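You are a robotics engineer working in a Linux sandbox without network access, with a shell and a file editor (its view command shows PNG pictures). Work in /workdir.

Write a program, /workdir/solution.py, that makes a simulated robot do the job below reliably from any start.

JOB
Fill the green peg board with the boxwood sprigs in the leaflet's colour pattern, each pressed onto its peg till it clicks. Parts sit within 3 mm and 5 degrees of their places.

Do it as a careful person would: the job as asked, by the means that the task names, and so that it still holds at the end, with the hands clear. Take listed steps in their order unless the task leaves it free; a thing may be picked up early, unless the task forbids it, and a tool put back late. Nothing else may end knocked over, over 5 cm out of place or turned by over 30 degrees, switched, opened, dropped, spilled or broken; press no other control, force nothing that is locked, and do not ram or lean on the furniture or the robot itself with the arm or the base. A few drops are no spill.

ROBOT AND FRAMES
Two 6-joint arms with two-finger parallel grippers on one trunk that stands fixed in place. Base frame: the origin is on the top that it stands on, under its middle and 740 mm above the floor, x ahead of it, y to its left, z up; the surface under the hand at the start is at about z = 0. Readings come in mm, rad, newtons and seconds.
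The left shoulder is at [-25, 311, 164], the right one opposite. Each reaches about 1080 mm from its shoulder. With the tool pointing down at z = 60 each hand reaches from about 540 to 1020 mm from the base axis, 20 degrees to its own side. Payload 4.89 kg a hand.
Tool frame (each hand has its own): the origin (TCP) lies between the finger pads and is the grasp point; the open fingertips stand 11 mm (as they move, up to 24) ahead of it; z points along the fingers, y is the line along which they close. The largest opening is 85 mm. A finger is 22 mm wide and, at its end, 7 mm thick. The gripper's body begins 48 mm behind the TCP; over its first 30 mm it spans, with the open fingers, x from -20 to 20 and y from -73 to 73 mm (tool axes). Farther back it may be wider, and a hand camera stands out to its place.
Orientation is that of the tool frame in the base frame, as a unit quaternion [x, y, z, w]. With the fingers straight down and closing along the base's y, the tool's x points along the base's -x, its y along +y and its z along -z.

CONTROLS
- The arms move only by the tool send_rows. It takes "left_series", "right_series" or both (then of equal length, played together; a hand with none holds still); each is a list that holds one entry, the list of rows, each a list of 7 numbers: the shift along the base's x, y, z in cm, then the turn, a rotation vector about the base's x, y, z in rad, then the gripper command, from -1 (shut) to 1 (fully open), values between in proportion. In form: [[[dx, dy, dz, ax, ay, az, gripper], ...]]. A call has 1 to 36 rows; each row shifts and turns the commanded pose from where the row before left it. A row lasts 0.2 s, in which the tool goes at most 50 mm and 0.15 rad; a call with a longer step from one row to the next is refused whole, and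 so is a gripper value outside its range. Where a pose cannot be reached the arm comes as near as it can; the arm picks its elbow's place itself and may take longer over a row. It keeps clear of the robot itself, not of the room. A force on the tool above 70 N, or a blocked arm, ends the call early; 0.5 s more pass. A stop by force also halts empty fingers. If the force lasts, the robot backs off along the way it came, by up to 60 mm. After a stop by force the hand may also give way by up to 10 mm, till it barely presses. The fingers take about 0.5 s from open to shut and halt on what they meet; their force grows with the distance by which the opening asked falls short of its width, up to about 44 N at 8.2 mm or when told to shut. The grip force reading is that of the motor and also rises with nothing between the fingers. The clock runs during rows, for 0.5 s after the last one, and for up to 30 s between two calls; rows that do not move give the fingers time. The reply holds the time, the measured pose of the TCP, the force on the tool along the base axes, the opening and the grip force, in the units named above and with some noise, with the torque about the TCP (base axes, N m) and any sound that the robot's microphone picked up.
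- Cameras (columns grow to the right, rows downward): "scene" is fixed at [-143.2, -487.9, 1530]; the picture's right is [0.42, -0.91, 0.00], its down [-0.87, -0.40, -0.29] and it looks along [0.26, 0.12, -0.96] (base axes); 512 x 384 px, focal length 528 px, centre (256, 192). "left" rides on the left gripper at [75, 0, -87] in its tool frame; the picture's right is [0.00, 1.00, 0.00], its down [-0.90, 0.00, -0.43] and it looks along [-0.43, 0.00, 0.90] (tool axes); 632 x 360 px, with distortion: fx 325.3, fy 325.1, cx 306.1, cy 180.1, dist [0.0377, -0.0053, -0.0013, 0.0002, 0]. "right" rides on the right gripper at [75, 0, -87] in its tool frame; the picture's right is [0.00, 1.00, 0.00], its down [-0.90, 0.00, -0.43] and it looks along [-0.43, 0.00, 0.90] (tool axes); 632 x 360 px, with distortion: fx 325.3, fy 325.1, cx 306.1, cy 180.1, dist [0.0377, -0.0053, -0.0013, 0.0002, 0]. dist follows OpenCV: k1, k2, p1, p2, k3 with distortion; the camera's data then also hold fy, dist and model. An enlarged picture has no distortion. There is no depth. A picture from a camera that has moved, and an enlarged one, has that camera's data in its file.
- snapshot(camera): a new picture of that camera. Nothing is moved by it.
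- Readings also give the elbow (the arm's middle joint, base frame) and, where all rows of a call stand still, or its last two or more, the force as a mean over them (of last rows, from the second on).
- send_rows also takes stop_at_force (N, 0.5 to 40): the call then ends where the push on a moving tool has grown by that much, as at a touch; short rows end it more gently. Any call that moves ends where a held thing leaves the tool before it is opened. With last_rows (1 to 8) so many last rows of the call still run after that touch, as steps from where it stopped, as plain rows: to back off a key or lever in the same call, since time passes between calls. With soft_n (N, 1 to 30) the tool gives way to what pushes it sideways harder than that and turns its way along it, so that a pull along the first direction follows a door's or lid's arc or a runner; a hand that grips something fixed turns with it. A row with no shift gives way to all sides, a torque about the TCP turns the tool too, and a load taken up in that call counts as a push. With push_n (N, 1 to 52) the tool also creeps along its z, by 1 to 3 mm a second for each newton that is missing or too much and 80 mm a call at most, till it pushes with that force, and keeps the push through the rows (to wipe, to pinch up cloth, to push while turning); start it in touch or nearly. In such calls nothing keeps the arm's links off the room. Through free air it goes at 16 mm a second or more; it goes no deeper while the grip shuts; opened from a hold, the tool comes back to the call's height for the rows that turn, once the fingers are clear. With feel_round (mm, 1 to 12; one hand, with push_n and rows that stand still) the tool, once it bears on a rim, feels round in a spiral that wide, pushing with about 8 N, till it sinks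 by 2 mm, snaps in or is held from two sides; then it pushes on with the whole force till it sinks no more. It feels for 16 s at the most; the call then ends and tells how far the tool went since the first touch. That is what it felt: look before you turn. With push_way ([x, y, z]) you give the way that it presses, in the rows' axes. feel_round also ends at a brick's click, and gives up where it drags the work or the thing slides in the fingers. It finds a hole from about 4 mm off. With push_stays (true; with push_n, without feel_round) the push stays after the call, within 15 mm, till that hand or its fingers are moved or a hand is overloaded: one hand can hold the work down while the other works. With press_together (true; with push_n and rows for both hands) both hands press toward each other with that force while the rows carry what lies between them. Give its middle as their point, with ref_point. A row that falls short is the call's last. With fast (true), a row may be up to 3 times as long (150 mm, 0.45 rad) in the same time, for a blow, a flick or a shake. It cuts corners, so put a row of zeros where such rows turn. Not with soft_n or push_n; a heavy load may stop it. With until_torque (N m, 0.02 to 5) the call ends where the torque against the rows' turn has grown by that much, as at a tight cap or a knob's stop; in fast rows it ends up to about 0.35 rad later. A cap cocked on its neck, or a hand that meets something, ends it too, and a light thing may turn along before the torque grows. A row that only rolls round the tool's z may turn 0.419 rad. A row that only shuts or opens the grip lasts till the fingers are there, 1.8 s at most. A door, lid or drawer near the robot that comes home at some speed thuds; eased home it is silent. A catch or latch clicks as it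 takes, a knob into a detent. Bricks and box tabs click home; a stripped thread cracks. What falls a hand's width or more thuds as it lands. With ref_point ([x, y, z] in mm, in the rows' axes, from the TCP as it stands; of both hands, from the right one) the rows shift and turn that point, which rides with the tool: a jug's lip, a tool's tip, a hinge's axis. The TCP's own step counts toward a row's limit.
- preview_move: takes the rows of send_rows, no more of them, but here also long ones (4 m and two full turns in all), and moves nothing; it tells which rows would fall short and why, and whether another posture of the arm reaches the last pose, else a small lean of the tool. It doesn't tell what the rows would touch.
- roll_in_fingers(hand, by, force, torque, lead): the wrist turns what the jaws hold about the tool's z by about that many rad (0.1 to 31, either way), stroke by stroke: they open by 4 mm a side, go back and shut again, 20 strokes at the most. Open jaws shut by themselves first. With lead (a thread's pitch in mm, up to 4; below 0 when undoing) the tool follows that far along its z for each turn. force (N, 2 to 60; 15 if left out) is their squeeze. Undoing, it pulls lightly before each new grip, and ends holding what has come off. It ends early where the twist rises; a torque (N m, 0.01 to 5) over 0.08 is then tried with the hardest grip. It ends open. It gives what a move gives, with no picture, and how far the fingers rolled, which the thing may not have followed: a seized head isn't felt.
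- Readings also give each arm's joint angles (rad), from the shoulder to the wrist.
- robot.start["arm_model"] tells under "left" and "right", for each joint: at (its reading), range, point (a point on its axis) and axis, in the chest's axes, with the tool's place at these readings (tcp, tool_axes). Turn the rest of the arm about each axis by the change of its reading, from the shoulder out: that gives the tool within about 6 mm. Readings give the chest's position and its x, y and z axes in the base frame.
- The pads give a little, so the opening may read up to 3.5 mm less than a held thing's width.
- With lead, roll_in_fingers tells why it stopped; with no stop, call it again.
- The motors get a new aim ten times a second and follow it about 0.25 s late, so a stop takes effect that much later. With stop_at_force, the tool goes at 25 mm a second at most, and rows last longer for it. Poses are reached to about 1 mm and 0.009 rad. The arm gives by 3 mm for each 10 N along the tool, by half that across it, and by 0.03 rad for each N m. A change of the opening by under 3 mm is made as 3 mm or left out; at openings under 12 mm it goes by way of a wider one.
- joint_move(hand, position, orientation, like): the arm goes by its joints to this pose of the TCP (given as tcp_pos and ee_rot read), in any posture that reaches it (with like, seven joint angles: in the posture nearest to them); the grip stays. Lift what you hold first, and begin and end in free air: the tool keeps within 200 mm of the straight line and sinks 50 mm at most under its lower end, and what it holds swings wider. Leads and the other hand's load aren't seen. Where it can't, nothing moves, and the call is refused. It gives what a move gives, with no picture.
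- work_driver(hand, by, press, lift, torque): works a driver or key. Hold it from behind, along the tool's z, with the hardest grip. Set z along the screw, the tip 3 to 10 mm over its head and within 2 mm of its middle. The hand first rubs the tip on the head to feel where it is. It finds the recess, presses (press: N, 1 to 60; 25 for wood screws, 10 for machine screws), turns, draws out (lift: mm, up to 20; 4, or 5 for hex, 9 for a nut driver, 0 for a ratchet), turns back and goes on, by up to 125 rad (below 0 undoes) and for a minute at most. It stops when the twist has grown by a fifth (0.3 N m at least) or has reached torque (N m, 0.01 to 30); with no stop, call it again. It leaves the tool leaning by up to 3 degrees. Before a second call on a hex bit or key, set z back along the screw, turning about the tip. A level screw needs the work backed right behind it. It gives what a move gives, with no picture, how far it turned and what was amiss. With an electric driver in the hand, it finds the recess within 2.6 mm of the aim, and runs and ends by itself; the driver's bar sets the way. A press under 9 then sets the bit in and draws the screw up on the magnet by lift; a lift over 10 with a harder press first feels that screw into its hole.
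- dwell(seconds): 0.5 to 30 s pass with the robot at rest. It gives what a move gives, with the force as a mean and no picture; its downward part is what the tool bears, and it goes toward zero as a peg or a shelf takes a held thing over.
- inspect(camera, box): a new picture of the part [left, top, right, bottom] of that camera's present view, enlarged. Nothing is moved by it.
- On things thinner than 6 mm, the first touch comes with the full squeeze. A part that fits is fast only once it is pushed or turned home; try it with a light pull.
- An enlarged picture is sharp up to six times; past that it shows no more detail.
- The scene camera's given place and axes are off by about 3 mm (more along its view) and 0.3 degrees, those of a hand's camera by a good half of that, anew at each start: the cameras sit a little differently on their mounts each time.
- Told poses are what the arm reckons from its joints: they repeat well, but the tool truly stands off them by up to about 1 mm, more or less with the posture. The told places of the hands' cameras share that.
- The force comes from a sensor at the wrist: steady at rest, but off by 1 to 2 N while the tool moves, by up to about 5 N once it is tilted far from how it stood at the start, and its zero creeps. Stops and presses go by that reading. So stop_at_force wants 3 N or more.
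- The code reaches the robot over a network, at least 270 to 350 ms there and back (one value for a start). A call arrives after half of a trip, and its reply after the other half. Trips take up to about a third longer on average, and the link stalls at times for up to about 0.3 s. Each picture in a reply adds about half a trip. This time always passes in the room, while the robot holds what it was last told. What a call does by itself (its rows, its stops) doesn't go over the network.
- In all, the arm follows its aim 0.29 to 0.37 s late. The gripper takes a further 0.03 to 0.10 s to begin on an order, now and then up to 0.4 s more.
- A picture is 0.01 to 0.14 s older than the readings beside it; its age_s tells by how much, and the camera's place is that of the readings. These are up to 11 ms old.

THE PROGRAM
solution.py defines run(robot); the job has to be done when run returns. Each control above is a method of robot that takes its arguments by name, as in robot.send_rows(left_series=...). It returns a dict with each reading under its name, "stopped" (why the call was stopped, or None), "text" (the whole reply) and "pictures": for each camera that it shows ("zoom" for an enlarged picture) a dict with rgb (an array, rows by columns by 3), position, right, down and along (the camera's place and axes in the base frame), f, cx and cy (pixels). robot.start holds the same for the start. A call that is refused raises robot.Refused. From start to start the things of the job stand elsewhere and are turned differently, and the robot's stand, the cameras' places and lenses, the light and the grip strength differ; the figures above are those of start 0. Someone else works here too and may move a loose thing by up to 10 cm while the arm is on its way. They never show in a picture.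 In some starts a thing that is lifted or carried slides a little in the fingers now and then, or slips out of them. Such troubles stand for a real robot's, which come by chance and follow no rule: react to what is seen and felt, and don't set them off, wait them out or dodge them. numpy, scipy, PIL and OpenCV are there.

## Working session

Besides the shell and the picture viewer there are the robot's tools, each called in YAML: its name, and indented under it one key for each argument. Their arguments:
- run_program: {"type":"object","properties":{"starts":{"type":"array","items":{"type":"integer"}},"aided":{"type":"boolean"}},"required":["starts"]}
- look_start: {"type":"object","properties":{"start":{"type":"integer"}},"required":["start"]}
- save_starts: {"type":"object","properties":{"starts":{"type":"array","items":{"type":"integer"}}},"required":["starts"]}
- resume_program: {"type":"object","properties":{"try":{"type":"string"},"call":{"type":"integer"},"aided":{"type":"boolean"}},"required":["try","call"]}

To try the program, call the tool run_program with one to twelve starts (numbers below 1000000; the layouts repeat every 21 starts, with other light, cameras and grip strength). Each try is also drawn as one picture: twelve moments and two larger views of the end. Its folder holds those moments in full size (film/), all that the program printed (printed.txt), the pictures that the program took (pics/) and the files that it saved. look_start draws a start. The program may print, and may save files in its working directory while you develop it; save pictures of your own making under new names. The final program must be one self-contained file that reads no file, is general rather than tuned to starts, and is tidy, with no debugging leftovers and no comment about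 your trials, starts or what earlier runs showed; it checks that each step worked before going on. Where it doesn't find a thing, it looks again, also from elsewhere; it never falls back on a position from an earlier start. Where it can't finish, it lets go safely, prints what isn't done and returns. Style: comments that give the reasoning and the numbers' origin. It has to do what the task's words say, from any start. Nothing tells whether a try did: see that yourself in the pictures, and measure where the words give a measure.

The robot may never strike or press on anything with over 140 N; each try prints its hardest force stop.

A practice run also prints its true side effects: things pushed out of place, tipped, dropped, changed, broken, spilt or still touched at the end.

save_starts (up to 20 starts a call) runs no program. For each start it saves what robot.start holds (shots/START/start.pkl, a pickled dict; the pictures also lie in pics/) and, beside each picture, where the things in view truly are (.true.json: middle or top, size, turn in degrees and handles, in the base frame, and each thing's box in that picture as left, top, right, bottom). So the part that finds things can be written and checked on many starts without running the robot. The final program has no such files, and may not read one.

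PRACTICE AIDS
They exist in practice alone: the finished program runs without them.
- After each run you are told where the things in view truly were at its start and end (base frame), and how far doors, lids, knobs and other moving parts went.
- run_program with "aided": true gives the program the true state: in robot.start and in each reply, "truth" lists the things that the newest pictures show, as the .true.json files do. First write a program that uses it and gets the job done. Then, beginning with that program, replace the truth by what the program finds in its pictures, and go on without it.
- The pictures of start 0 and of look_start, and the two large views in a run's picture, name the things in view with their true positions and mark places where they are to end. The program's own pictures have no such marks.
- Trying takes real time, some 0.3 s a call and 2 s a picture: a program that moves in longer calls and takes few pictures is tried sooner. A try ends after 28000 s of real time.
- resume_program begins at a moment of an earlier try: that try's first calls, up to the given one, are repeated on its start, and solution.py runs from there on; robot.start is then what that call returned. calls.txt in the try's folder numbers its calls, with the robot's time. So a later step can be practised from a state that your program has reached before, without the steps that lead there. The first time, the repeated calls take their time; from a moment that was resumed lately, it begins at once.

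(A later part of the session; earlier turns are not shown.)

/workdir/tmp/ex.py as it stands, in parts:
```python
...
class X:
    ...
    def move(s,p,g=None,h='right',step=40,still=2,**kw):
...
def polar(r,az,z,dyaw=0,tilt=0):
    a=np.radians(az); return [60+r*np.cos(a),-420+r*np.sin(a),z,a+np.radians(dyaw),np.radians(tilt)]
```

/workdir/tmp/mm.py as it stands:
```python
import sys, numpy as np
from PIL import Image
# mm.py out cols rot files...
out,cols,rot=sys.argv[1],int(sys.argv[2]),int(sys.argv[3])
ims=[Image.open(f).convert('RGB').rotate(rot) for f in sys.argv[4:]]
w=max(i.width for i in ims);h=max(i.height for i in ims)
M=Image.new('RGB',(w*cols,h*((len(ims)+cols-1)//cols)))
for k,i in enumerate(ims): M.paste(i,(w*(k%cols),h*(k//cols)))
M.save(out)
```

run_program:
  starts: [5]

```text
start 5: the program ran to its end; ended at 58 s after 65 calls; force stops 0; side effects: none; picture: runs/007_start5/film.png
truly, at the start (base frame, mm): boxwood sprig middle [467.0, -572.0, 23.0], turned -174.0 degrees; boxwood sprig middle [434.0, -663.0, 23.0], turned -167.0 degrees; boxwood sprig middle [80.0, -306.0, 23.0], turned -87.0 degrees; boxwood sprig middle [350.0, -580.0, 23.0], turned 0.0 degrees; boxwood sprig middle [246.0, -688.0, 23.0], turned -23.0 degrees; boxwood sprig middle [383.0, -181.0, 23.0], turned -70.0 degrees; boxwood sprig middle [333.0, -671.0, 23.0], turned 74.0 degrees; boxwood sprig middle [290.0, -789.0, 23.0], turned 11.0 degrees; boxwood sprig middle [553.0, -627.0, 23.0], turned 134.0 degrees; boxwood sprig middle [566.0, -780.0, 23.0], turned -2.0 degrees; boxwood sprig middle [143.0, -669.0, 23.0], turned -155.0 degrees; boxwood sprig middle [93.0, -781.0, 23.0], turned 101.0 degrees; boxwood sprig middle [284.0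, -51.0, 23.0], turned -26.0 degrees; boxwood sprig middle [387.0, -809.0, 23.0], turned -4.0 degrees; boxwood sprig middle [221.0, -596.0, 23.0], turned -178.0 degrees; boxwood sprig middle [186.0, -29.0, 23.0], turned -70.0 degrees
truly, at the end (base frame, mm): boxwood sprig middle [434.0, -663.0, 23.0], turned -167.0 degrees; boxwood sprig middle [80.0, -306.0, 23.0], turned -87.0 degrees; boxwood sprig middle [350.0, -580.0, 23.0], turned 0.0 degrees; boxwood sprig middle [246.0, -688.0, 23.0], turned -23.0 degrees; boxwood sprig middle [383.0, -181.0, 23.0], turned -70.0 degrees; boxwood sprig middle [333.0, -671.0, 23.0], turned 74.0 degrees; boxwood sprig middle [290.0, -789.0, 23.0], turned 11.0 degrees; boxwood sprig middle [143.0, -669.0, 23.0], turned -155.0 degrees; boxwood sprig middle [93.0, -781.0, 23.0], turned 101.0 degrees; boxwood sprig middle [284.0, -51.0, 23.0], turned -26.0 degrees; boxwood sprig middle [387.0, -809.0, 23.0], turned -4.0 degrees; boxwood sprig middle [221.0, -596.0, 23.0], turned -178.0 degrees; boxwood sprig middle [186.0, -29.0, 23.0], turned -70.0 degrees; boxwood sprig middle [190.0, -134.0, 23.0], turned 115.0 degrees; boxwood sprig middle [292.0, 38.0, 23.0], turned 23.0 degrees; fabric paint jar middle [39.0, -940.0, 24.0], turned -120.0 degrees
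osture reaches the last pose from here)
145 90 0 right hand would fall short: row 17, 18, 20 (row 17: the arm would meet the robot's body; short by 12.0 mm and 0.0 rad; no clear posture reaches the last pose from here)
145 -150 0 right hand would fall short: row 25, 26 (row 25: the arm would meet the robot's body; short by 30.0 mm and 0.0 rad; no clear posture reaches the last pose from here; it does with the tool turned by [0.262, 0.454, 0.0] rad about the base axes)
180 0 20 every row is in reach
180 30 20 every row is in reach
180 0 35 every row is in reach
180 30 35 every row is in reach
180 0 50 every row is in reach
180 30 50 every row is in reach
145 0 20 right hand would fall short: row 8 (row 8: the arm would meet the robot's body; short by 10.0 mm and 0.0 rad; no clear posture reaches the last pose from here; it does with the tool turned by [-0.122, 0.209, 0.087] rad about the base axes)
145 30 20 right hand would fall short: row 10 (row 10: the arm would meet the robot's body; short by 14.0 mm and 0.0 rad; no clear posture reaches the last pose from here; it does with the tool turned by [-0.052, 0.244, 0.07] rad about the base axes)
145 0 35 every row is in reach
145 30 35 every row is in reach
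145 0 50 every row is in reach
145 30 50 every row is in reach
115 0 20 right hand would fall short: row 8, 9 (row 8: the arm would meet the robot's body; short by 5.0 mm and 0.0 rad; no clear posture reaches the last pose from here; it does with the tool turned by [0.227, 0.122, 0.0] rad about the base axes)
115 30 20 right hand would fall short: row 10, 11 (row 10: the arm would meet the robot's body; short by 9.0 mm and 0.0 rad; no clear posture reaches the last pose from here; it does with the tool turned by [0.489, 0.14, -0.122] rad about the base axes)
115 0 35 right hand would fall short: row 11 (row 11: the arm would meet the robot's body; short by 17.0 mm and 0.0 rad; another posture of the arm reaches the last pose)
115 30 35 right hand would fall short: row 13 (row 13: the arm would meet the robot's body; short by 11.0 mm and 0.0 rad; no clear posture reaches the last pose from here; it does with the tool turned by [0.192, -0.105, -0.157] rad about the base axes)
115 0 50 every row is in reach
115 30 50 right hand would fall short: row 15, 16 (row 15: the arm would meet the robot's body; short by 16.0 mm and 0.0 rad; no clear posture reaches the last pose from here; it does with the tool turned by [0.192, 0.105, -0.14] rad about the base axes)
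```

```bash
cd /workdir; cut -c1-260 runs/007_start5/printed.txt | sed -n 13,42p; P=runs/007_start5/pics; F=($(ls $P/*.png | tail -n +4)); python3 tmp/mm.py tmp/a.png 2 180 ${F[0]} ${F[1]} ${F[3]} ${F[4]} ${F[5]} ${F[6]} ${F[7]} ${F[8]}
```

```text
{'stopped': None, 'text': "right hand would fall short: row 6, 7, 8, 9 (row 6: the arm would meet the robot's body; short by 10.0 mm and 0.0 rad; no clear posture reaches the last pose from here)", 'right hand would fall short': "row 6, 7, 8, 9 (row 6: the arm
[225.0, -705.79, 150.0, -1.05, 0.0] 45.0 [225.0, -705.2, 149.8] [0.498, 0.867, 0.002, 0.0] [-0.53, 0.21, 0.01] [-0.1, 0.0, 0.0] 85.2 0.0 None [('head pan, tilt', [-0.576, 1.108]), ('hardest press of base, trunk or arm so far', '32 N'), ('stops so far', 1)]
260 0 0 every row is in reach
260 -90 0 every row is in reach
260 90 0 every row is in reach
260 -150 0 every row is in reach
230 0 0 every row is in reach
230 -90 0 every row is in reach
230 90 0 every row is in reach
230 -150 0 every row is in reach
200 0 0 right hand would fall short: row 7 (row 7: the arm would meet the robot's body; short by 16.0 mm and 0.0 rad; no clear posture reaches the last pose from here; it does with the tool turned by [0.07, 0.244, 0.0] rad about the base axes)
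200 -90 0 right hand would fall short: row 19 (row 19: the arm would meet the robot's body; short by 16.0 mm and 0.0 rad; no clear posture reaches the last pose from here; it does with the tool turned by [0.227, 0.122, 0.0] rad about the base axes)
200 90 0 right hand would fall short: row 19 (row 19: the arm would meet the robot's body; short by 16.0 mm and 0.0 rad; no clear posture reaches the last pose from here; it does with the tool turned by [0.07, 0.244, 0.0] rad about the base axes)
200 -150 0 right hand would fall short: row 25, 27 (row 25: the arm would meet the robot's body; short by 12.0 mm and 0.0 rad; no clear posture reaches the last pose from here; it does with the tool turned by [-0.227, 0.122, 0.0] rad about the base axes)
180 0 0 right hand would fall short: row 5, 6, 7 (row 5: the arm would meet the robot's body; short by 14.0 mm and 0.0 rad; no clear posture reaches the last pose from here; it does with the tool turned by [0.07, 0.244, 0.0] rad about the base axes)
180 -90 0 right hand would fall short: row 17, 19 (row 17: the arm would meet the robot's body; short by 16.0 mm and 0.0 rad; no clear posture reaches the last pose from here; it does with the tool turned by [0.227, 0.122, 0.0] rad about the base axes)
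180 90 0 right hand would fall short: row 17, 19 (row 17: the arm would meet the robot's body; short by 16.0 mm and 0.0 rad; no clear posture reaches the last pose from here; it does with the tool turned by [0.07, 0.244, 0.0] rad about the base axes)
180 -150 0 right hand would fall short: row 25, 27 (row 25: the arm would meet the robot's body; short by 32.0 mm and 0.0 rad; no clear posture reaches the last pose from here; it does with the tool turned by [0.122, 0.227, 0.0] rad about the base axes)
160 0 0 right hand would fall short: row 6, 8 (row 6: the arm would meet the robot's body; short by 34.0 mm and 0.0 rad; no clear posture reaches the last pose from here; it does with the tool turned by [0.227, 0.122, 0.0] rad about the base axes)
160 -90 0 right hand would fall short: row 18, 19 (row 18: the arm would meet the robot's body; short by 34.0 mm and 0.0 rad; no clear posture reaches the last pose from here; it does with the tool turned by [0.227, 0.122, 0.0] rad about the base axes)
160 90 0 right hand would fall short: row 18, 20 (row 18: the arm would meet the robot's body; short by 34.0 mm and 0.0 rad; no clear posture reaches the last pose from here; it does with the tool turned by [0.227, 0.122, 0.0] rad about the base axes)
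160 -150 0 right hand would fall short: row 25, 26, 27, 28 (row 25: the arm would meet the robot's body; short by 17.0 mm and 0.0 rad; no clear posture reaches the last pose from here; it does with the tool turned by [0.262, 0.454, 0.0] rad about the base axes
145 0 0 right hand would fall short: row 5, 6, 8 (row 5: the arm would meet the robot's body; short by 12.0 mm and 0.0 rad; no clear posture reaches the last pose from here; it does with the tool turned by [0.14, 0.506, 0.0] rad about the base axes)
145 -90 0 right hand would fall short: row 17, 18, 20 (row 17: the arm would meet the robot's body; short by 12.0 mm and 0.0 rad; no clear posture reaches the last pose from here)
145 90 0 right hand would fall short: row 17, 18, 20 (row 17: the arm would meet the robot's body; short by 12.0 mm and 0.0 rad; no clear posture reaches the last pose from here)
145 -150 0 right hand would fall short: row 25, 26 (row 25: the arm would meet the robot's body; short by 30.0 mm and 0.0 rad; no clear posture reaches the last pose from here; it does with the tool turned by [0.262, 0.454, 0.0] rad about the base axes)
180 0 20 every row is in reach
180 30 20 every row is in reach
180 0 35 every row is in reach
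180 30 35 every row is in reach
```

View /workdir/tmp/a.png

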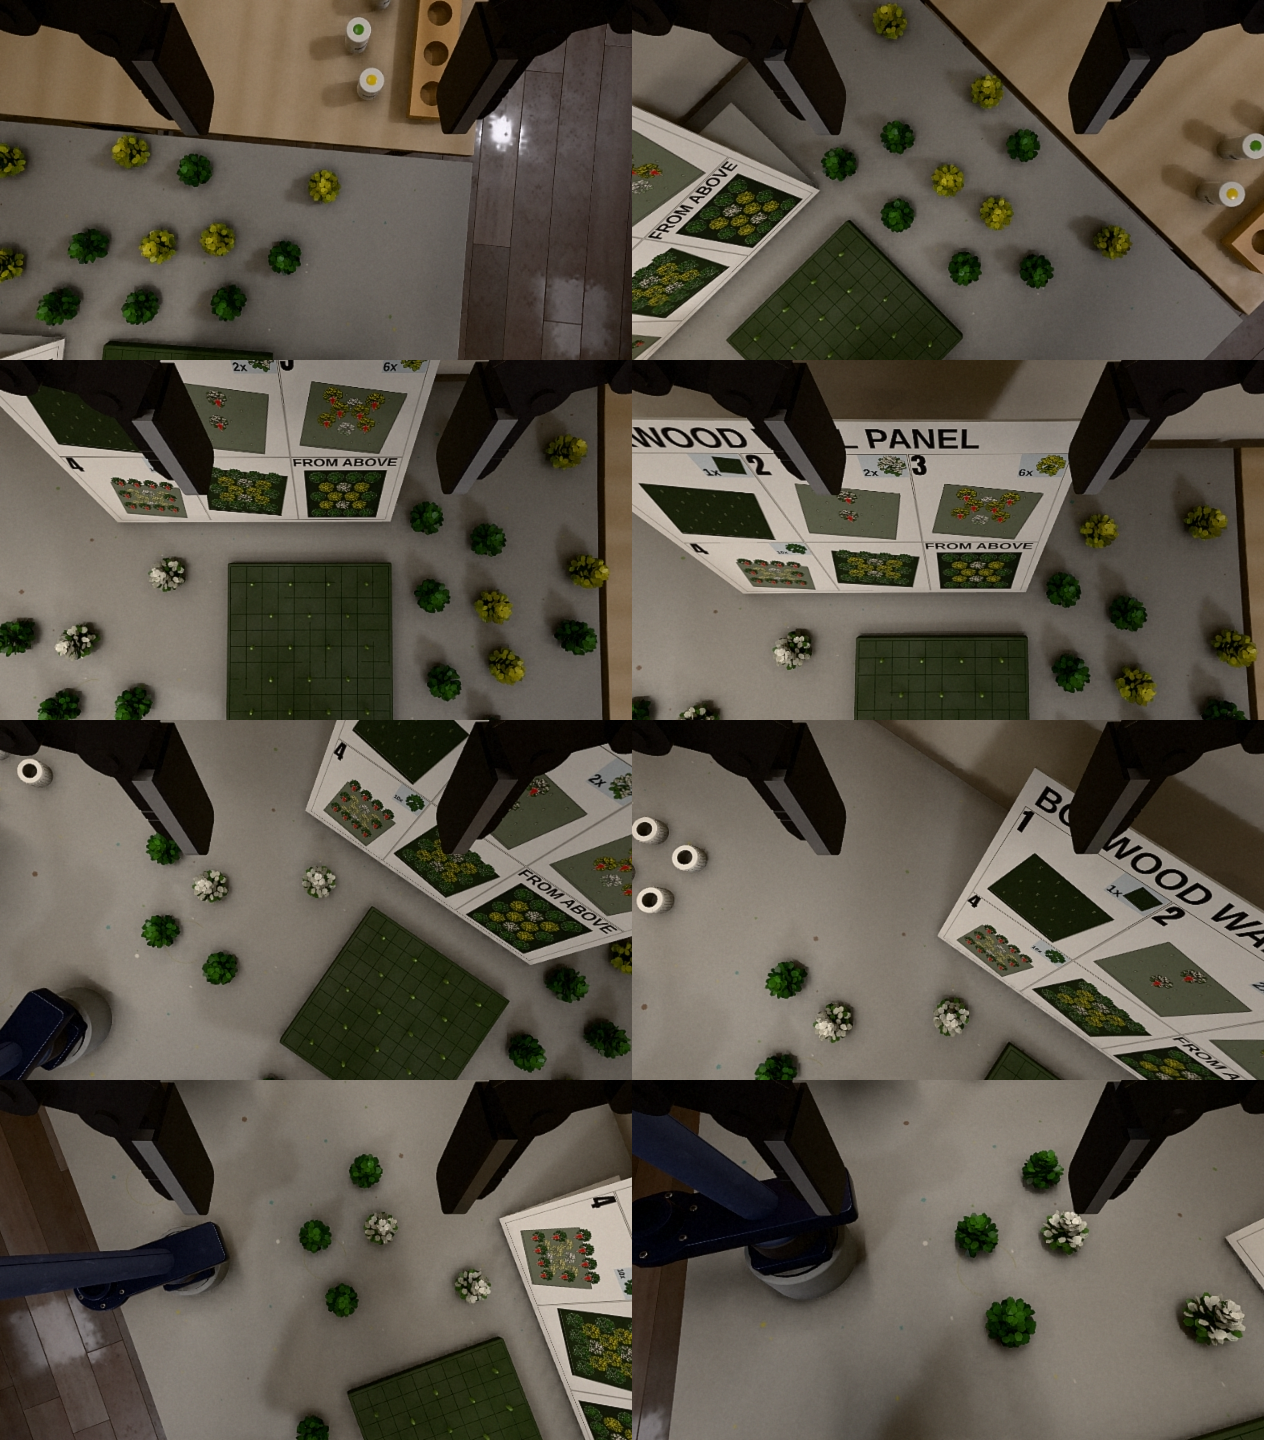

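```bash
cd /workdir; cut -c1-420 runs/007_start5/printed.txt | sed -n 1,12p; python3 - <<'E'
import pickle
for s in range(21):
    d=pickle.load(open(f'shots/{s}/start.pkl','rb'))
    print(s,[(k,v) for k,v in d.items() if not k.startswith(('left','right','chest','text','time','stopped','truth','pict','arm_m'))], d['pictures']['right']['f'],d['pictures']['right']['rgb'].shape, d['arm_model']['right']['point'][0], d['right_joint angles'][0::6])
E
```

```text
[607.9, -33.4, 420.0, 0.0, 0.0] 2.0 [607.8, -33.4, 420.2] [-0.001, 1.0, -0.001, 0.0] [-0.76, 0.65, 0.56] [-0.02, 0.05, -0.03] 85.2 0.0 None [('head pan, tilt', [-0.576, 1.108])]
[450.0, 450.0, 420.0, 0.0, 0.0] 6.6 [450.5, 449.5, 420.3] [-0.001, 1.0, -0.001, 0.001] [-0.25, 0.56, -0.07] [-0.02, 0.03, -0.01] 85.2 0.2 None [('head pan, tilt', [-0.576, 1.108])]
[208.0, -911.8, 400.0, -0.0, 0.0] 8.6 [207.9, -912.0, 399.7] [0.001, 1.0, 0.0, 0.0] [-0.12, 0.61, 0.15] [-0.03, -0.01, -0.01] 85.2 0.0 None [('head pan, tilt', [-0.576, 1.108])]
[94.86, -818.48, 400.0, -1.48, 0.44] 12.4 [95.1, -818.2, 400.0] [0.659, 0.72, 0.145, -0.161] [0.09, 0.8, -0.59] [-0.01, 0.02, -0.01] 85.2 0.0 None [('head pan, tilt', [-0.576, 1.108])]
[342.84, -702.84, 400.0, -0.79, 0.44] 15.6 [342.2, -702.0, 399.7] [0.372, 0.902, 0.083, -0.202] [0.63, 1.0, -0.4] [0.0, -0.02, 0.02] 85.2 0.0 None [('head pan, tilt', [-0.576, 1.108])]
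[455.98, -815.98, 380.0, -0.79, 0.35] 18.5 [455.6, -815.7, 380.1] [0.374, 0.911, 0.066, -0.161] [0.49, 0.4, 0.24] [-0.06, -0.01, 0.03] 85.2 0.0 None [('head pan, tilt', [-0.576, 1.108])]
[460.0, -420.0, 400.0, 0.0, 0.44] 22.7 [459.8, -419.4, 400.2] [0.0, 0.976, -0.001, -0.216] [0.63, 0.51, -0.29] [0.07, 0.08, 0.0] 85.2 0.0 None [('head pan, tilt', [-0.576, 1.108])]
[620.0, -420.0, 380.0, 0.0, 0.35] 25.8 [548.3, -418.4, 388.5] [-0.001, 0.982, 0.0, -0.191] [0.9, 0.3, -0.4] [-0.01, 0.13, 0.03] 85.2 0.1 stopped in row 6 (right hand): the arm was blocked (hand on something outside); the commanded pose is now the measured one [('the right wrist leant on something, up to 37 N', ''), ('head pan, tilt', [-0.576, 1.108]), ('hardest press of base, trunk or arm so far', '32 N'), ('stops so
[387.66, -190.57, 400.0, 0.61, 0.44] 29.2 [387.6, -190.4, 399.5] [-0.293, 0.931, -0.066, -0.207] [0.39, -0.03, -0.18] [0.1, 0.09, -0.04] 85.2 0.1 None [('head pan, tilt', [-0.576, 1.108]), ('hardest press of base, trunk or arm so far', '32 N'), ('stops so far', 1)]
[518.73, -98.8, 380.0, 0.61, 0.35] 32.1 [518.3, -98.4, 379.6] [-0.296, 0.939, -0.052, -0.166] [0.89, -0.08, 0.3] [0.06, 0.02, -0.01] 85.2 0.0 None [('head pan, tilt', [-0.576, 1.108]), ('hardest press of base, trunk or arm so far', '32 N'), ('stops so far', 1)]
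[196.81, -44.12, 400.0, 1.22, 0.44] 35.9 [197.1, -43.3, 400.1] [-0.559, 0.8, -0.125, -0.177] [0.34, -0.39, -0.13] [0.09, 0.1, -0.03] 85.2 0.1 None [('head pan, tilt', [-0.576, 1.108]), ('hardest press of base, trunk or arm so far', '32 N'), ('stops so far', 1)]
[137.65, -130.22, 250.0, 1.31, 0.0] 38.9 [137.5, -129.7, 249.5] [-0.609, 0.793, 0.0, 0.0] [0.13, 0.56, -0.41] [-0.07, -0.03, 0.01] 85.2 0.2 None [('head pan, tilt', [-0.576, 1.108]), ('hardest press of base, trunk or arm so far', '32 N'), ('stops so far', 1)]
0 [] 325.3 (360, 632, 3) [60.0, -420.0, 0.0] [-1.543, -1.545]
1 [] 325.3 (360, 632, 3) [60.0, -420.0, 0.0] [-1.543, -1.543]
2 [] 325.3 (360, 632, 3) [60.0, -420.0, 0.0] [-1.545, -1.545]
3 [] 325.3 (360, 632, 3) [60.0, -420.0, 0.0] [-1.545, -1.545]
4 [] 325.3 (360, 632, 3) [60.0, -420.0, 0.0] [-1.545, -1.545]
5 [('head pan, tilt', [-0.576, 1.108])] 325.3 (360, 632, 3) [60.0, -420.0, 0.0] [-1.543, -1.541]
6 [] 325.3 (360, 632, 3) [60.0, -420.0, 0.0] [-1.541, -1.543]
7 [('head pan, tilt', [-0.394, 1.079])] 325.3 (360, 632, 3) [60.0, -420.0, 0.0] [-1.543, -1.543]
8 [] 325.3 (360, 632, 3) [60.0, -420.0, 0.0] [-1.541, -1.541]
9 [] 325.3 (360, 632, 3) [60.0, -420.0, 0.0] [-1.545, -1.545]
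10 [] 325.3 (360, 632, 3) [60.0, -420.0, 0.0] [-0.661, -0.663]
11 [('head pan, tilt', [-0.702, 0.915])] 325.3 (360, 632, 3) [60.0, -420.0, 0.0] [-1.545, -1.546]
12 [] 325.3 (360, 632, 3) [60.0, -420.0, 0.0] [-0.796, -0.794]
13 [] 325.3 (360, 632, 3) [60.0, -420.0, 0.0] [-1.543, -1.543]
14 [] 325.3 (360, 632, 3) [60.0, -420.0, 0.0] [-1.546, -1.546]
15 [] 325.3 (360, 632, 3) [60.0, -420.0, 0.0] [-1.543, -1.543]
16 [] 325.3 (360, 632, 3) [60.0, -420.0, 0.0] [-1.546, -1.545]
17 [] 325.3 (360, 632, 3) [60.0, -420.0, 0.0] [-1.262, -1.262]
18 [] 325.3 (360, 632, 3) [60.0, -420.0, 0.0] [-0.604, -0.604]
19 [('head pan, tilt', [-0.845, 1.009])] 325.3 (360, 632, 3) [60.0, -420.0, 0.0] [-1.545, -1.545]
20 [] 325.3 (360, 632, 3) [60.0, -420.0, 0.0] [-1.543, -1.543]
```

View /workdir/runs/007_start5/film.png

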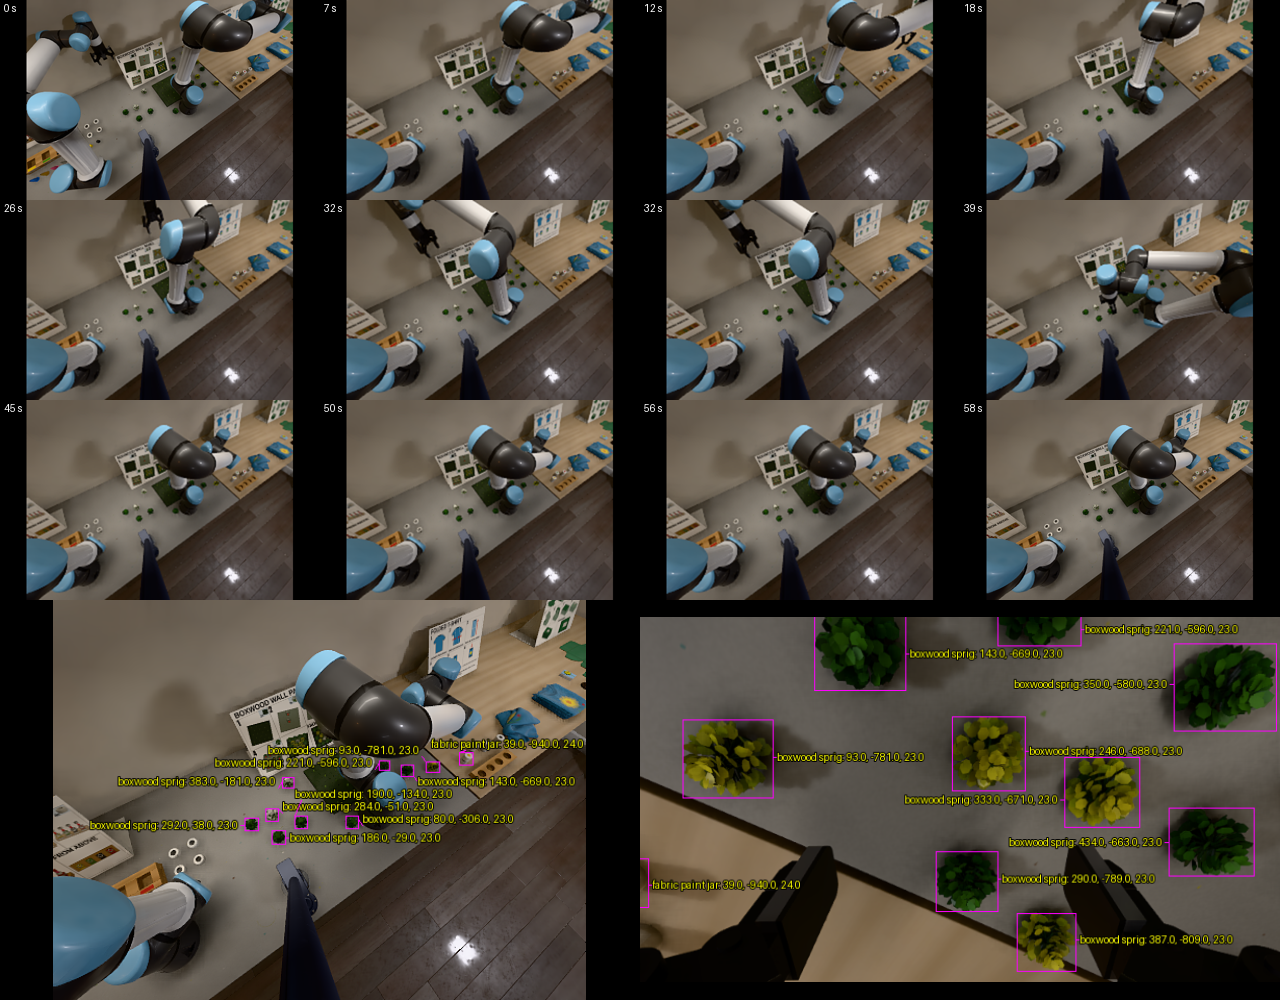

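```bash
cd /workdir; cat > tmp/cam.py <<'E'
import numpy as np, cv2, json, glob
from PIL import Image
def load(f):
    p=json.load(open(f[:-4]+'.json')); p['rgb']=np.array(Image.open(f).convert('RGB')); return p
class View:
    def __init__(s,p):
        s.rgb=np.asarray(p['rgb']); s.o=np.array(p['position'],float)
        s.R=np.array([p['right'],p['down'],p['along']],float)
        s.K=np.array([[p['f'],0,p['cx']],[0,p.get('fy',p['f']),p['cy']],[0,0,1.]]); s.d=np.array(p.get('dist',[0]*5),float)
    def px(s,P):
        P=np.asarray(P,float); c=(P-s.o)@s.R.T; z=np.maximum(c[...,2],1e-3); x,y=c[...,0]/z,c[...,1]/z
        r2=np.minimum(x*x+y*y,4); k1,k2,p1,p2,k3=s.d; g=1+k1*r2+k2*r2*r2
        u=x*g+2*p1*x*y+p2*(r2+2*x*x); v=y*g+p1*(r2+2*y*y)+2*p2*x*y
        return np.stack([u*s.K[0,0]+s.K[0,2],v*s.K[1,1]+s.K[1,2]],-1)
    def ray(s,uv):
        n=cv2.undistortPoints(np.array(uv,float).reshape(-1,1,2),s.K,s.d).reshape(-1,2)
        return np.c_[n,np.ones(len(n))]@s.R
    def at(s,uv,z):
        d=s.ray(uv); return s.o+d*((z-s.o[2])/d[:,2])[:,None]
    def ortho(s,x0,x1,y0,y1,z,res):
        X,Y=np.meshgrid(np.arange(x1,x0,-res),np.arange(y1,y0,-res),indexing='ij')
        uv=s.px(np.stack([X,Y,np.full(X.shape,z)],-1)).astype(np.float32)
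        return cv2.remap(s.rgb,uv[...,0],uv[...,1],cv2.INTER_LINEAR)
E
cat tmp/ex.py tmp/cam.py > solution.py; cat >> solution.py <<'E'
def board(v):
    o=v.ortho(100,560,-700,-50,10,2).astype(float); o=cv2.GaussianBlur(o,(0,0),1.5)
    m=((o[...,1]>o[...,2]*1.35)&(o[...,1]>o[...,0]*1.02)).astype(np.uint8)
    m=cv2.morphologyEx(m,cv2.MORPH_CLOSE,np.ones((3,3)))
    m=cv2.morphologyEx(m,cv2.MORPH_OPEN,np.ones((45,45)))
    i,j=np.nonzero(m); return np.array([560-2*i.mean(),-50-2*j.mean()])
def run(robot):
    x=X(robot)
    p=x.p['left'].copy(); p[2]=400
    x.move(p,h='left',still=0)
    x.move([400,450,400],h='left',still=0)
    p=x.p['right'].copy(); p[2]=400
    x.move(p,still=0)
    for r,az,t in ((300,-88,25),(380,-45,10),(300,0,25),(400,45,5),(300,80,25)):
        x.move(polar(r,az,400,0,t),still=1)
        s=robot.snapshot(camera='right')
        print('TRUTH',s['truth'])
        if az==0: b=board(View(s['pictures']['right'])); print('board',b)
    x.move([b[0]+60,b[1],330,0,-0.35],still=1)
    s=robot.snapshot(camera='right'); print('TRUTH',s['truth'])
    x.move([b[0]+10,b[1],170,0,0.1],still=2)
    s=robot.snapshot(camera='right'); print('TRUTH',s['truth'])
    print(x.r.get('hardest press of base, trunk or arm so far'))
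E
```

```text
(no output)
```

run_program:
  starts: [0,1,2,3,4,5,6,7,8,9,10]
  aided: true

```text
start 0: the program ran to its end; ended at 32 s after 17 calls; force stops 0; side effects: none; picture: runs/008_start0/film.png
truly, at the start (base frame, mm): boxwood sprig middle [515.0, -553.0, 23.0], turned -155.0 degrees; boxwood sprig middle [438.0, -662.0, 23.0], turned 134.0 degrees; boxwood sprig middle [421.0, -29.0, 23.0], turned -145.0 degrees; boxwood sprig middle [344.0, -530.0, 23.0], turned 23.0 degrees; boxwood sprig middle [324.0, -613.0, 23.0], turned -97.0 degrees; boxwood sprig middle [314.0, 53.0, 23.0], turned -164.0 degrees; boxwood sprig middle [431.0, -546.0, 23.0], turned -56.0 degrees; boxwood sprig middle [228.0, -661.0, 23.0], turned 84.0 degrees; boxwood sprig middle [352.0, -722.0, 23.0], turned -30.0 degrees; boxwood sprig middle [551.0, -633.0, 23.0], turned 165.0 degrees; boxwood sprig middle [98.0, -727.0, 23.0], turned 40.0 degrees; boxwood sprig middle [191.0, -30.0, 23.0], turned 21.0 degrees; boxwood sprig middle [633.0, -656.0, 23.0], turned -64.0 degrees; boxwood sprig middle [247.0, -557.0, 23.0], turned 160.0 degrees; boxwood sprig middle [552.0, 12.0, 23.0], turned 63.0 degrees; boxwood sprig middle [422.0, -137.0, 23.0], turned -48.0 degrees
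truly, at the end (base frame, mm): boxwood sprig middle [515.0, -553.0, 23.0], turned -155.0 degrees; boxwood sprig middle [438.0, -662.0, 23.0], turned 134.0 degrees; boxwood sprig middle [421.0, -29.0, 23.0], turned -145.0 degrees; boxwood sprig middle [344.0, -530.0, 23.0], turned 23.0 degrees; boxwood sprig middle [324.0, -613.0, 23.0], turned -97.0 degrees; boxwood sprig middle [314.0, 53.0, 23.0], turned -164.0 degrees; boxwood sprig middle [431.0, -546.0, 23.0], turned -56.0 degrees; boxwood sprig middle [228.0, -661.0, 23.0], turned 84.0 degrees; boxwood sprig middle [352.0, -722.0, 23.0], turned -30.0 degrees; boxwood sprig middle [551.0, -633.0, 23.0], turned 165.0 degrees; boxwood sprig middle [154.0, -565.0, 23.0], turned -143.0 degrees; boxwood sprig middle [98.0, -727.0, 23.0], turned 40.0 degrees; boxwood sprig middle [191.0, -30.0, 23.0], turned 21.0 degrees; boxwood sprig middle [633.0, -656.0, 23.0], turned -64.0 degrees; boxwood sprig middle [247.0, -557.0, 23.0], turned 160.0 degrees; boxwood sprig middle [552.0, 12.0, 23.0], turned 63.0 degrees
'centre': [81.0, 131.0, 23.0], 'size': [50.0, 50.0, 46.0], 'yaw': 63.0, 'tilt': 0, 'foot_top_z': [0.0, 46.0]}]
[405.08, -415.87, 170.0, 0.0, 0.1] 31.7 [404.1, -416.6, 169.4] [0.0, 0.999, -0.001, -0.05] [-0.29, 0.09, 0.04] [-0.03, 0.06, 0.02] 85.1 0.0 None []
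TRUTH [{'name': 'boxwood sprig', 'centre': [515.0, -553.0, 23.0], 'size': [50.0, 50.0, 46.0], 'yaw': -155.0, 'tilt': 0, 'foot_top_z': [0.0, 46.0]}, {'name': 'boxwood sprig', 'centre': [438.0, -662.0, 23.0], 'size': [50.0, 50.0, 46.0], 'yaw': 134.0, 'tilt': 0, 'foot_top_z': [0.0, 46.0]}, {'name': 'boxwood sprig', 'centre': [421.0, -29.0, 23.0], 'size': [50.0, 50.0, 46.0], 'yaw': -145.0, 'tilt': 0, 'foot_top_z': [0.0, 46.0]}, {'name': 'boxwood sprig', 'centre': [344.0, -530.0, 23.0], 'size': [50.0, 50.0, 46.0], 'yaw': 23.0, 'tilt': 0, 'foot_top_z': [0.0, 46.0]}, {'name': 'boxwood sprig', 'centre': [324.0, -613.0, 23.0], 'size': [50.0, 50.0, 46.0], 'yaw': -97.0, 'tilt': 0, 'foot_top_z': [0.0, 46.0]}, {'name': 'boxwood sprig', 'centre': [314.0, 53.0, 23.0], 'size': [50.0, 50.0, 46.0], 'yaw': -164.0, 'tilt': 0, 'foot_top_z': [0.0, 46.0]}, {'name': 'boxwood sprig', 'centre': [431.0, -546.0, 23.0], 'size': [50.0, 50.0, 46.0], 'yaw': -56.0, 'tilt': 0, 'foot_top_z': [0.0, 46.0]}, {'name': 'boxwood sprig', 'centre': [352.0, -722.0, 23.0], 'size': [50.0, 50.0, 46.0], 'yaw': -30.0, 'tilt': 0, 'foot_top_z': [0.0, 46.0]}, {'name': 'boxwood sprig', 'centre': [551.0, -633.0, 23.0], 'size': [50.0, 50.0, 46.0], 'yaw': 165.0, 'tilt': 0, 'foot_top_z': [0.0, 46.0]}, {'name': 'boxwood sprig', 'centre': [98.0, -727.0, 23.0], 'size': [50.0, 50.0, 46.0], 'yaw': 40.0, 'tilt': 0, 'foot_top_z': [0.0, 46.0]}, {'name': 'boxwood sprig', 'centre': [191.0, -30.0, 23.0], 'size': [50.0, 50.0, 46.0], 'yaw': 21.0, 'tilt': 0, 'foot_top_z': [0.0, 46.0]}, {'name': 'boxwood sprig', 'centre': [633.0, -656.0, 23.0], 'size': [50.0, 50.0, 46.0], 'yaw': -64.0, 'tilt': 0, 'foot_top_z': [0.0, 46.0]}, {'name': 'boxwood sprig', 'centre': [247.0, -557.0, 23.0], 'size': [50.0, 50.0, 46.0], 'yaw': 160.0, 'tilt': 0, 'foot_top_z':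 [0.0, 46.0]}, {'name': 'boxwood sprig', 'centre': [552.0, 12.0, 23.0], 'size': [50.0, 50.0, 46.0], 'yaw': 63.0, 'tilt': 0, 'foot_top_z': [0.0, 46.0]}, {'name': 'boxwood sprig', 'centre': [422.0, -137.0, 23.0], 'size': [50.0, 50.0, 46.0], 'yaw': -48.0, 'tilt': 0, 'foot_top_z': [0.0, 46.0]}, {'name': 'boxwood sprig', 'centre': [81.0, 131.0, 23.0], 'size': [50.0, 50.0, 46.0], 'yaw': 63.0, 'tilt': 0, 'foot_top_z': [0.0, 46.0]}]
None

start 1: the program crashed; ended at 25 s after 13 calls; force stops 0; side effects: none; picture: runs/008_start1/film.png
truly, at the start (base frame, mm): boxwood sprig middle [500.0, -746.0, 23.0], turned 116.0 degrees; boxwood sprig middle [234.0, -78.0, 23.0], turned -128.0 degrees; boxwood sprig middle [352.0, -623.0, 23.0], turned 27.0 degrees; boxwood sprig middle [157.0, -693.0, 23.0], turned -106.0 degrees; boxwood sprig middle [331.0, -228.0, 23.0], turned -78.0 degrees; boxwood sprig middle [651.0, -736.0, 23.0], turned 18.0 degrees; boxwood sprig middle [432.0, -618.0, 23.0], turned 92.0 degrees; boxwood sprig middle [342.0, -790.0, 23.0], turned -64.0 degrees; boxwood sprig middle [495.0, -840.0, 23.0], turned -90.0 degrees; boxwood sprig middle [401.0, -709.0, 23.0], turned 131.0 degrees; boxwood sprig middle [255.0, -803.0, 23.0], turned -171.0 degrees; boxwood sprig middle [225.0, -208.0, 23.0], turned 128.0 degrees; boxwood sprig middle [508.0, -615.0, 23.0], turned -178.0 degrees; boxwood sprig middle [229.0, -628.0, 23.0], turned 88.0 degrees; boxwood sprig middle [342.0, -40.0, 23.0], turned -95.0 degrees; boxwood sprig middle [445.0, -228.0, 23.0], turned -3.0 degrees
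truly, at the end (base frame, mm): boxwood sprig middle [500.0, -746.0, 23.0], turned 116.0 degrees; boxwood sprig middle [234.0, -78.0, 23.0], turned -128.0 degrees; boxwood sprig middle [352.0, -623.0, 23.0], turned 27.0 degrees; boxwood sprig middle [331.0, -228.0, 23.0], turned -78.0 degrees; boxwood sprig middle [651.0, -736.0, 23.0], turned 18.0 degrees; boxwood sprig middle [432.0, -618.0, 23.0], turned 92.0 degrees; boxwood sprig middle [342.0, -790.0, 23.0], turned -64.0 degrees; boxwood sprig middle [495.0, -840.0, 23.0], turned -90.0 degrees; boxwood sprig middle [401.0, -709.0, 23.0], turned 131.0 degrees; boxwood sprig middle [225.0, -208.0, 23.0], turned 128.0 degrees; boxwood sprig middle [508.0, -615.0, 23.0], turned -178.0 degrees; boxwood sprig middle [342.0, -40.0, 23.0], turned -95.0 degrees; boxwood sprig middle [445.0, -228.0, 23.0], turned -3.0 degrees; boxwood sprig middle [483.0, -85.0, 23.0], turned 105.0 degrees; coupling ring middle [399.0, 285.0, 9.0], turned 90.0 degrees
[50.0, 50.0, 46.0], 'yaw': -106.0, 'tilt': 0, 'foot_top_z': [0.0, 46.0]}, {'name': 'boxwood sprig', 'centre': [331.0, -228.0, 23.0], 'size': [50.0, 50.0, 46.0], 'yaw': -78.0, 'tilt': 0, 'foot_top_z': [0.0, 46.0]}, {'name': 'boxwood sprig', 'centre': [651.0, -736.0, 23.0], 'size': [50.0, 50.0, 46.0], 'yaw': 18.0, 'tilt': 0, 'foot_top_z': [0.0, 46.0]}, {'name': 'boxwood sprig', 'centre': [432.0, -618.0, 23.0], 'size': [50.0, 50.0, 46.0], 'yaw': 92.0, 'tilt': 0, 'foot_top_z': [0.0, 46.0]}, {'name': 'boxwood sprig', 'centre': [342.0, -790.0, 23.0], 'size': [50.0, 50.0, 46.0], 'yaw': -64.0, 'tilt': 0, 'foot_top_z': [0.0, 46.0]}, {'name': 'boxwood sprig', 'centre': [495.0, -840.0, 23.0], 'size': [50.0, 50.0, 46.0], 'yaw': -90.0, 'tilt': 0, 'foot_top_z': [0.0, 46.0]}, {'name': 'boxwood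 sprig', 'centre': [401.0, -709.0, 23.0], 'size': [50.0, 50.0, 46.0], 'yaw': 131.0, 'tilt': 0, 'foot_top_z': [0.0, 46.0]}, {'name': 'boxwood sprig', 'centre': [225.0, -208.0, 23.0], 'size': [50.0, 50.0, 46.0], 'yaw': 128.0, 'tilt': 0, 'foot_top_z': [0.0, 46.0]}, {'name': 'boxwood sprig', 'centre': [508.0, -615.0, 23.0], 'size': [50.0, 50.0, 46.0], 'yaw': -178.0, 'tilt': 0, 'foot_top_z': [0.0, 46.0]}, {'name': 'boxwood sprig', 'centre': [342.0, -40.0, 23.0], 'size': [50.0, 50.0, 46.0], 'yaw': -95.0, 'tilt': 0, 'foot_top_z': [0.0, 46.0]}, {'name': 'boxwood sprig', 'centre': [445.0, -228.0, 23.0], 'size': [50.0, 50.0, 46.0], 'yaw': -3.0, 'tilt': 0, 'foot_top_z': [0.0, 46.0]}, {'name': 'boxwood sprig', 'centre': [483.0, -85.0, 23.0], 'size': [50.0, 50.0, 46.0], 'yaw': 105.0, 'tilt': 0, 'foot_top_z': [0.0, 46.0]}, {'name': 'coupling ring', 'centre': [399.0, 285.0, 9.0], 'size': [38.0, 38.0, 18.0], 'yaw': 90.0, 'tilt': 0, 'foot_top_z': [0.0, 18.0]}]
Traceback (most recent call last):
  File "solution.py", line 88, in run
    x.move([b[0]+60,b[1],330,0,-0.35],still=1)
    ~~~~~~^^^^^^^^^^^^^^^^^^^^^^^^^^^^^^^^^^^^
  File "solution.py", line 30, in move
    rows=s.rows(s.p[h],p,h,step)+[[0]*6+[s.g[h]]]*still
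         ~~~~~~^^^^^^^^^^^^^^^^^
  File "solution.py", line 21, in rows
    n=int(max(L/step,np.linalg.norm(C[3:]-A[3:])/0.13,abs(C[1]-A[1])/0.13))+1
      ~~~^^^^^^^^^^^^^^^^^^^^^^^^^^^^^^^^^^^^^^^^^^^^^^^^^^^^^^^^^^^^^^^^^^
ValueError: cannot convert float NaN to integer

start 2: the program ran to its end; ended at 32 s after 17 calls; force stops 0; side effects: none; picture: runs/008_start2/film.png
truly, at the start (base frame, mm): boxwood sprig middle [447.0, -633.0, 23.0], turned -68.0 degrees; boxwood sprig middle [662.0, -758.0, 23.0], turned 71.0 degrees; boxwood sprig middle [468.0, 56.0, 23.0], turned -57.0 degrees; boxwood sprig middle [344.0, -630.0, 23.0], turned 23.0 degrees; boxwood sprig middle [264.0, -710.0, 23.0], turned -118.0 degrees; boxwood sprig middle [374.0, -3.0, 23.0], turned 172.0 degrees; boxwood sprig middle [600.0, -602.0, 23.0], turned 107.0 degrees; boxwood sprig middle [169.0, -749.0, 23.0], turned 84.0 degrees; boxwood sprig middle [279.0, -795.0, 23.0], turned 146.0 degrees; boxwood sprig middle [432.0, -715.0, 23.0], turned 76.0 degrees; boxwood sprig middle [344.0, -710.0, 23.0], turned 144.0 degrees; boxwood sprig middle [390.0, -262.0, 23.0], turned 11.0 degrees; boxwood sprig middle [439.0, -790.0, 23.0], turned 88.0 degrees; boxwood sprig middle [236.0, -630.0, 23.0], turned 157.0 degrees; boxwood sprig middle [349.0, -104.0, 23.0], turned -169.0 degrees; boxwood sprig middle [278.0, -234.0, 23.0], turned -89.0 degrees
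truly, at the end (base frame, mm): boxwood sprig middle [447.0, -633.0, 23.0], turned -68.0 degrees; boxwood sprig middle [662.0, -758.0, 23.0], turned 71.0 degrees; boxwood sprig middle [468.0, 56.0, 23.0], turned -57.0 degrees; boxwood sprig middle [344.0, -630.0, 23.0], turned 23.0 degrees; boxwood sprig middle [264.0, -710.0, 23.0], turned -118.0 degrees; boxwood sprig middle [374.0, -3.0, 23.0], turned 172.0 degrees; boxwood sprig middle [600.0, -602.0, 23.0], turned 107.0 degrees; boxwood sprig middle [169.0, -749.0, 23.0], turned 84.0 degrees; boxwood sprig middle [279.0, -795.0, 23.0], turned 146.0 degrees; boxwood sprig middle [432.0, -715.0, 23.0], turned 76.0 degrees; boxwood sprig middle [344.0, -710.0, 23.0], turned 144.0 degrees; boxwood sprig middle [134.0, -523.0, 23.0], turned -16.0 degrees; boxwood sprig middle [390.0, -262.0, 23.0], turned 11.0 degrees; boxwood sprig middle [439.0, -790.0, 23.0], turned 88.0 degrees; boxwood sprig middle [236.0, -630.0, 23.0], turned 157.0 degrees; boxwood sprig middle [349.0, -104.0, 23.0], turned -169.0 degrees
': [545.0, -33.0, 23.0], 'size': [50.0, 50.0, 46.0], 'yaw': -85.0, 'tilt': 0, 'foot_top_z': [0.0, 46.0]}]
[335.04, -442.95, 170.0, 0.0, 0.1] 31.7 [334.2, -442.9, 169.6] [0.0, 0.999, 0.002, -0.052] [-0.08, -0.86, -0.58] [0.1, -0.05, -0.02] 85.1 0.0 None []
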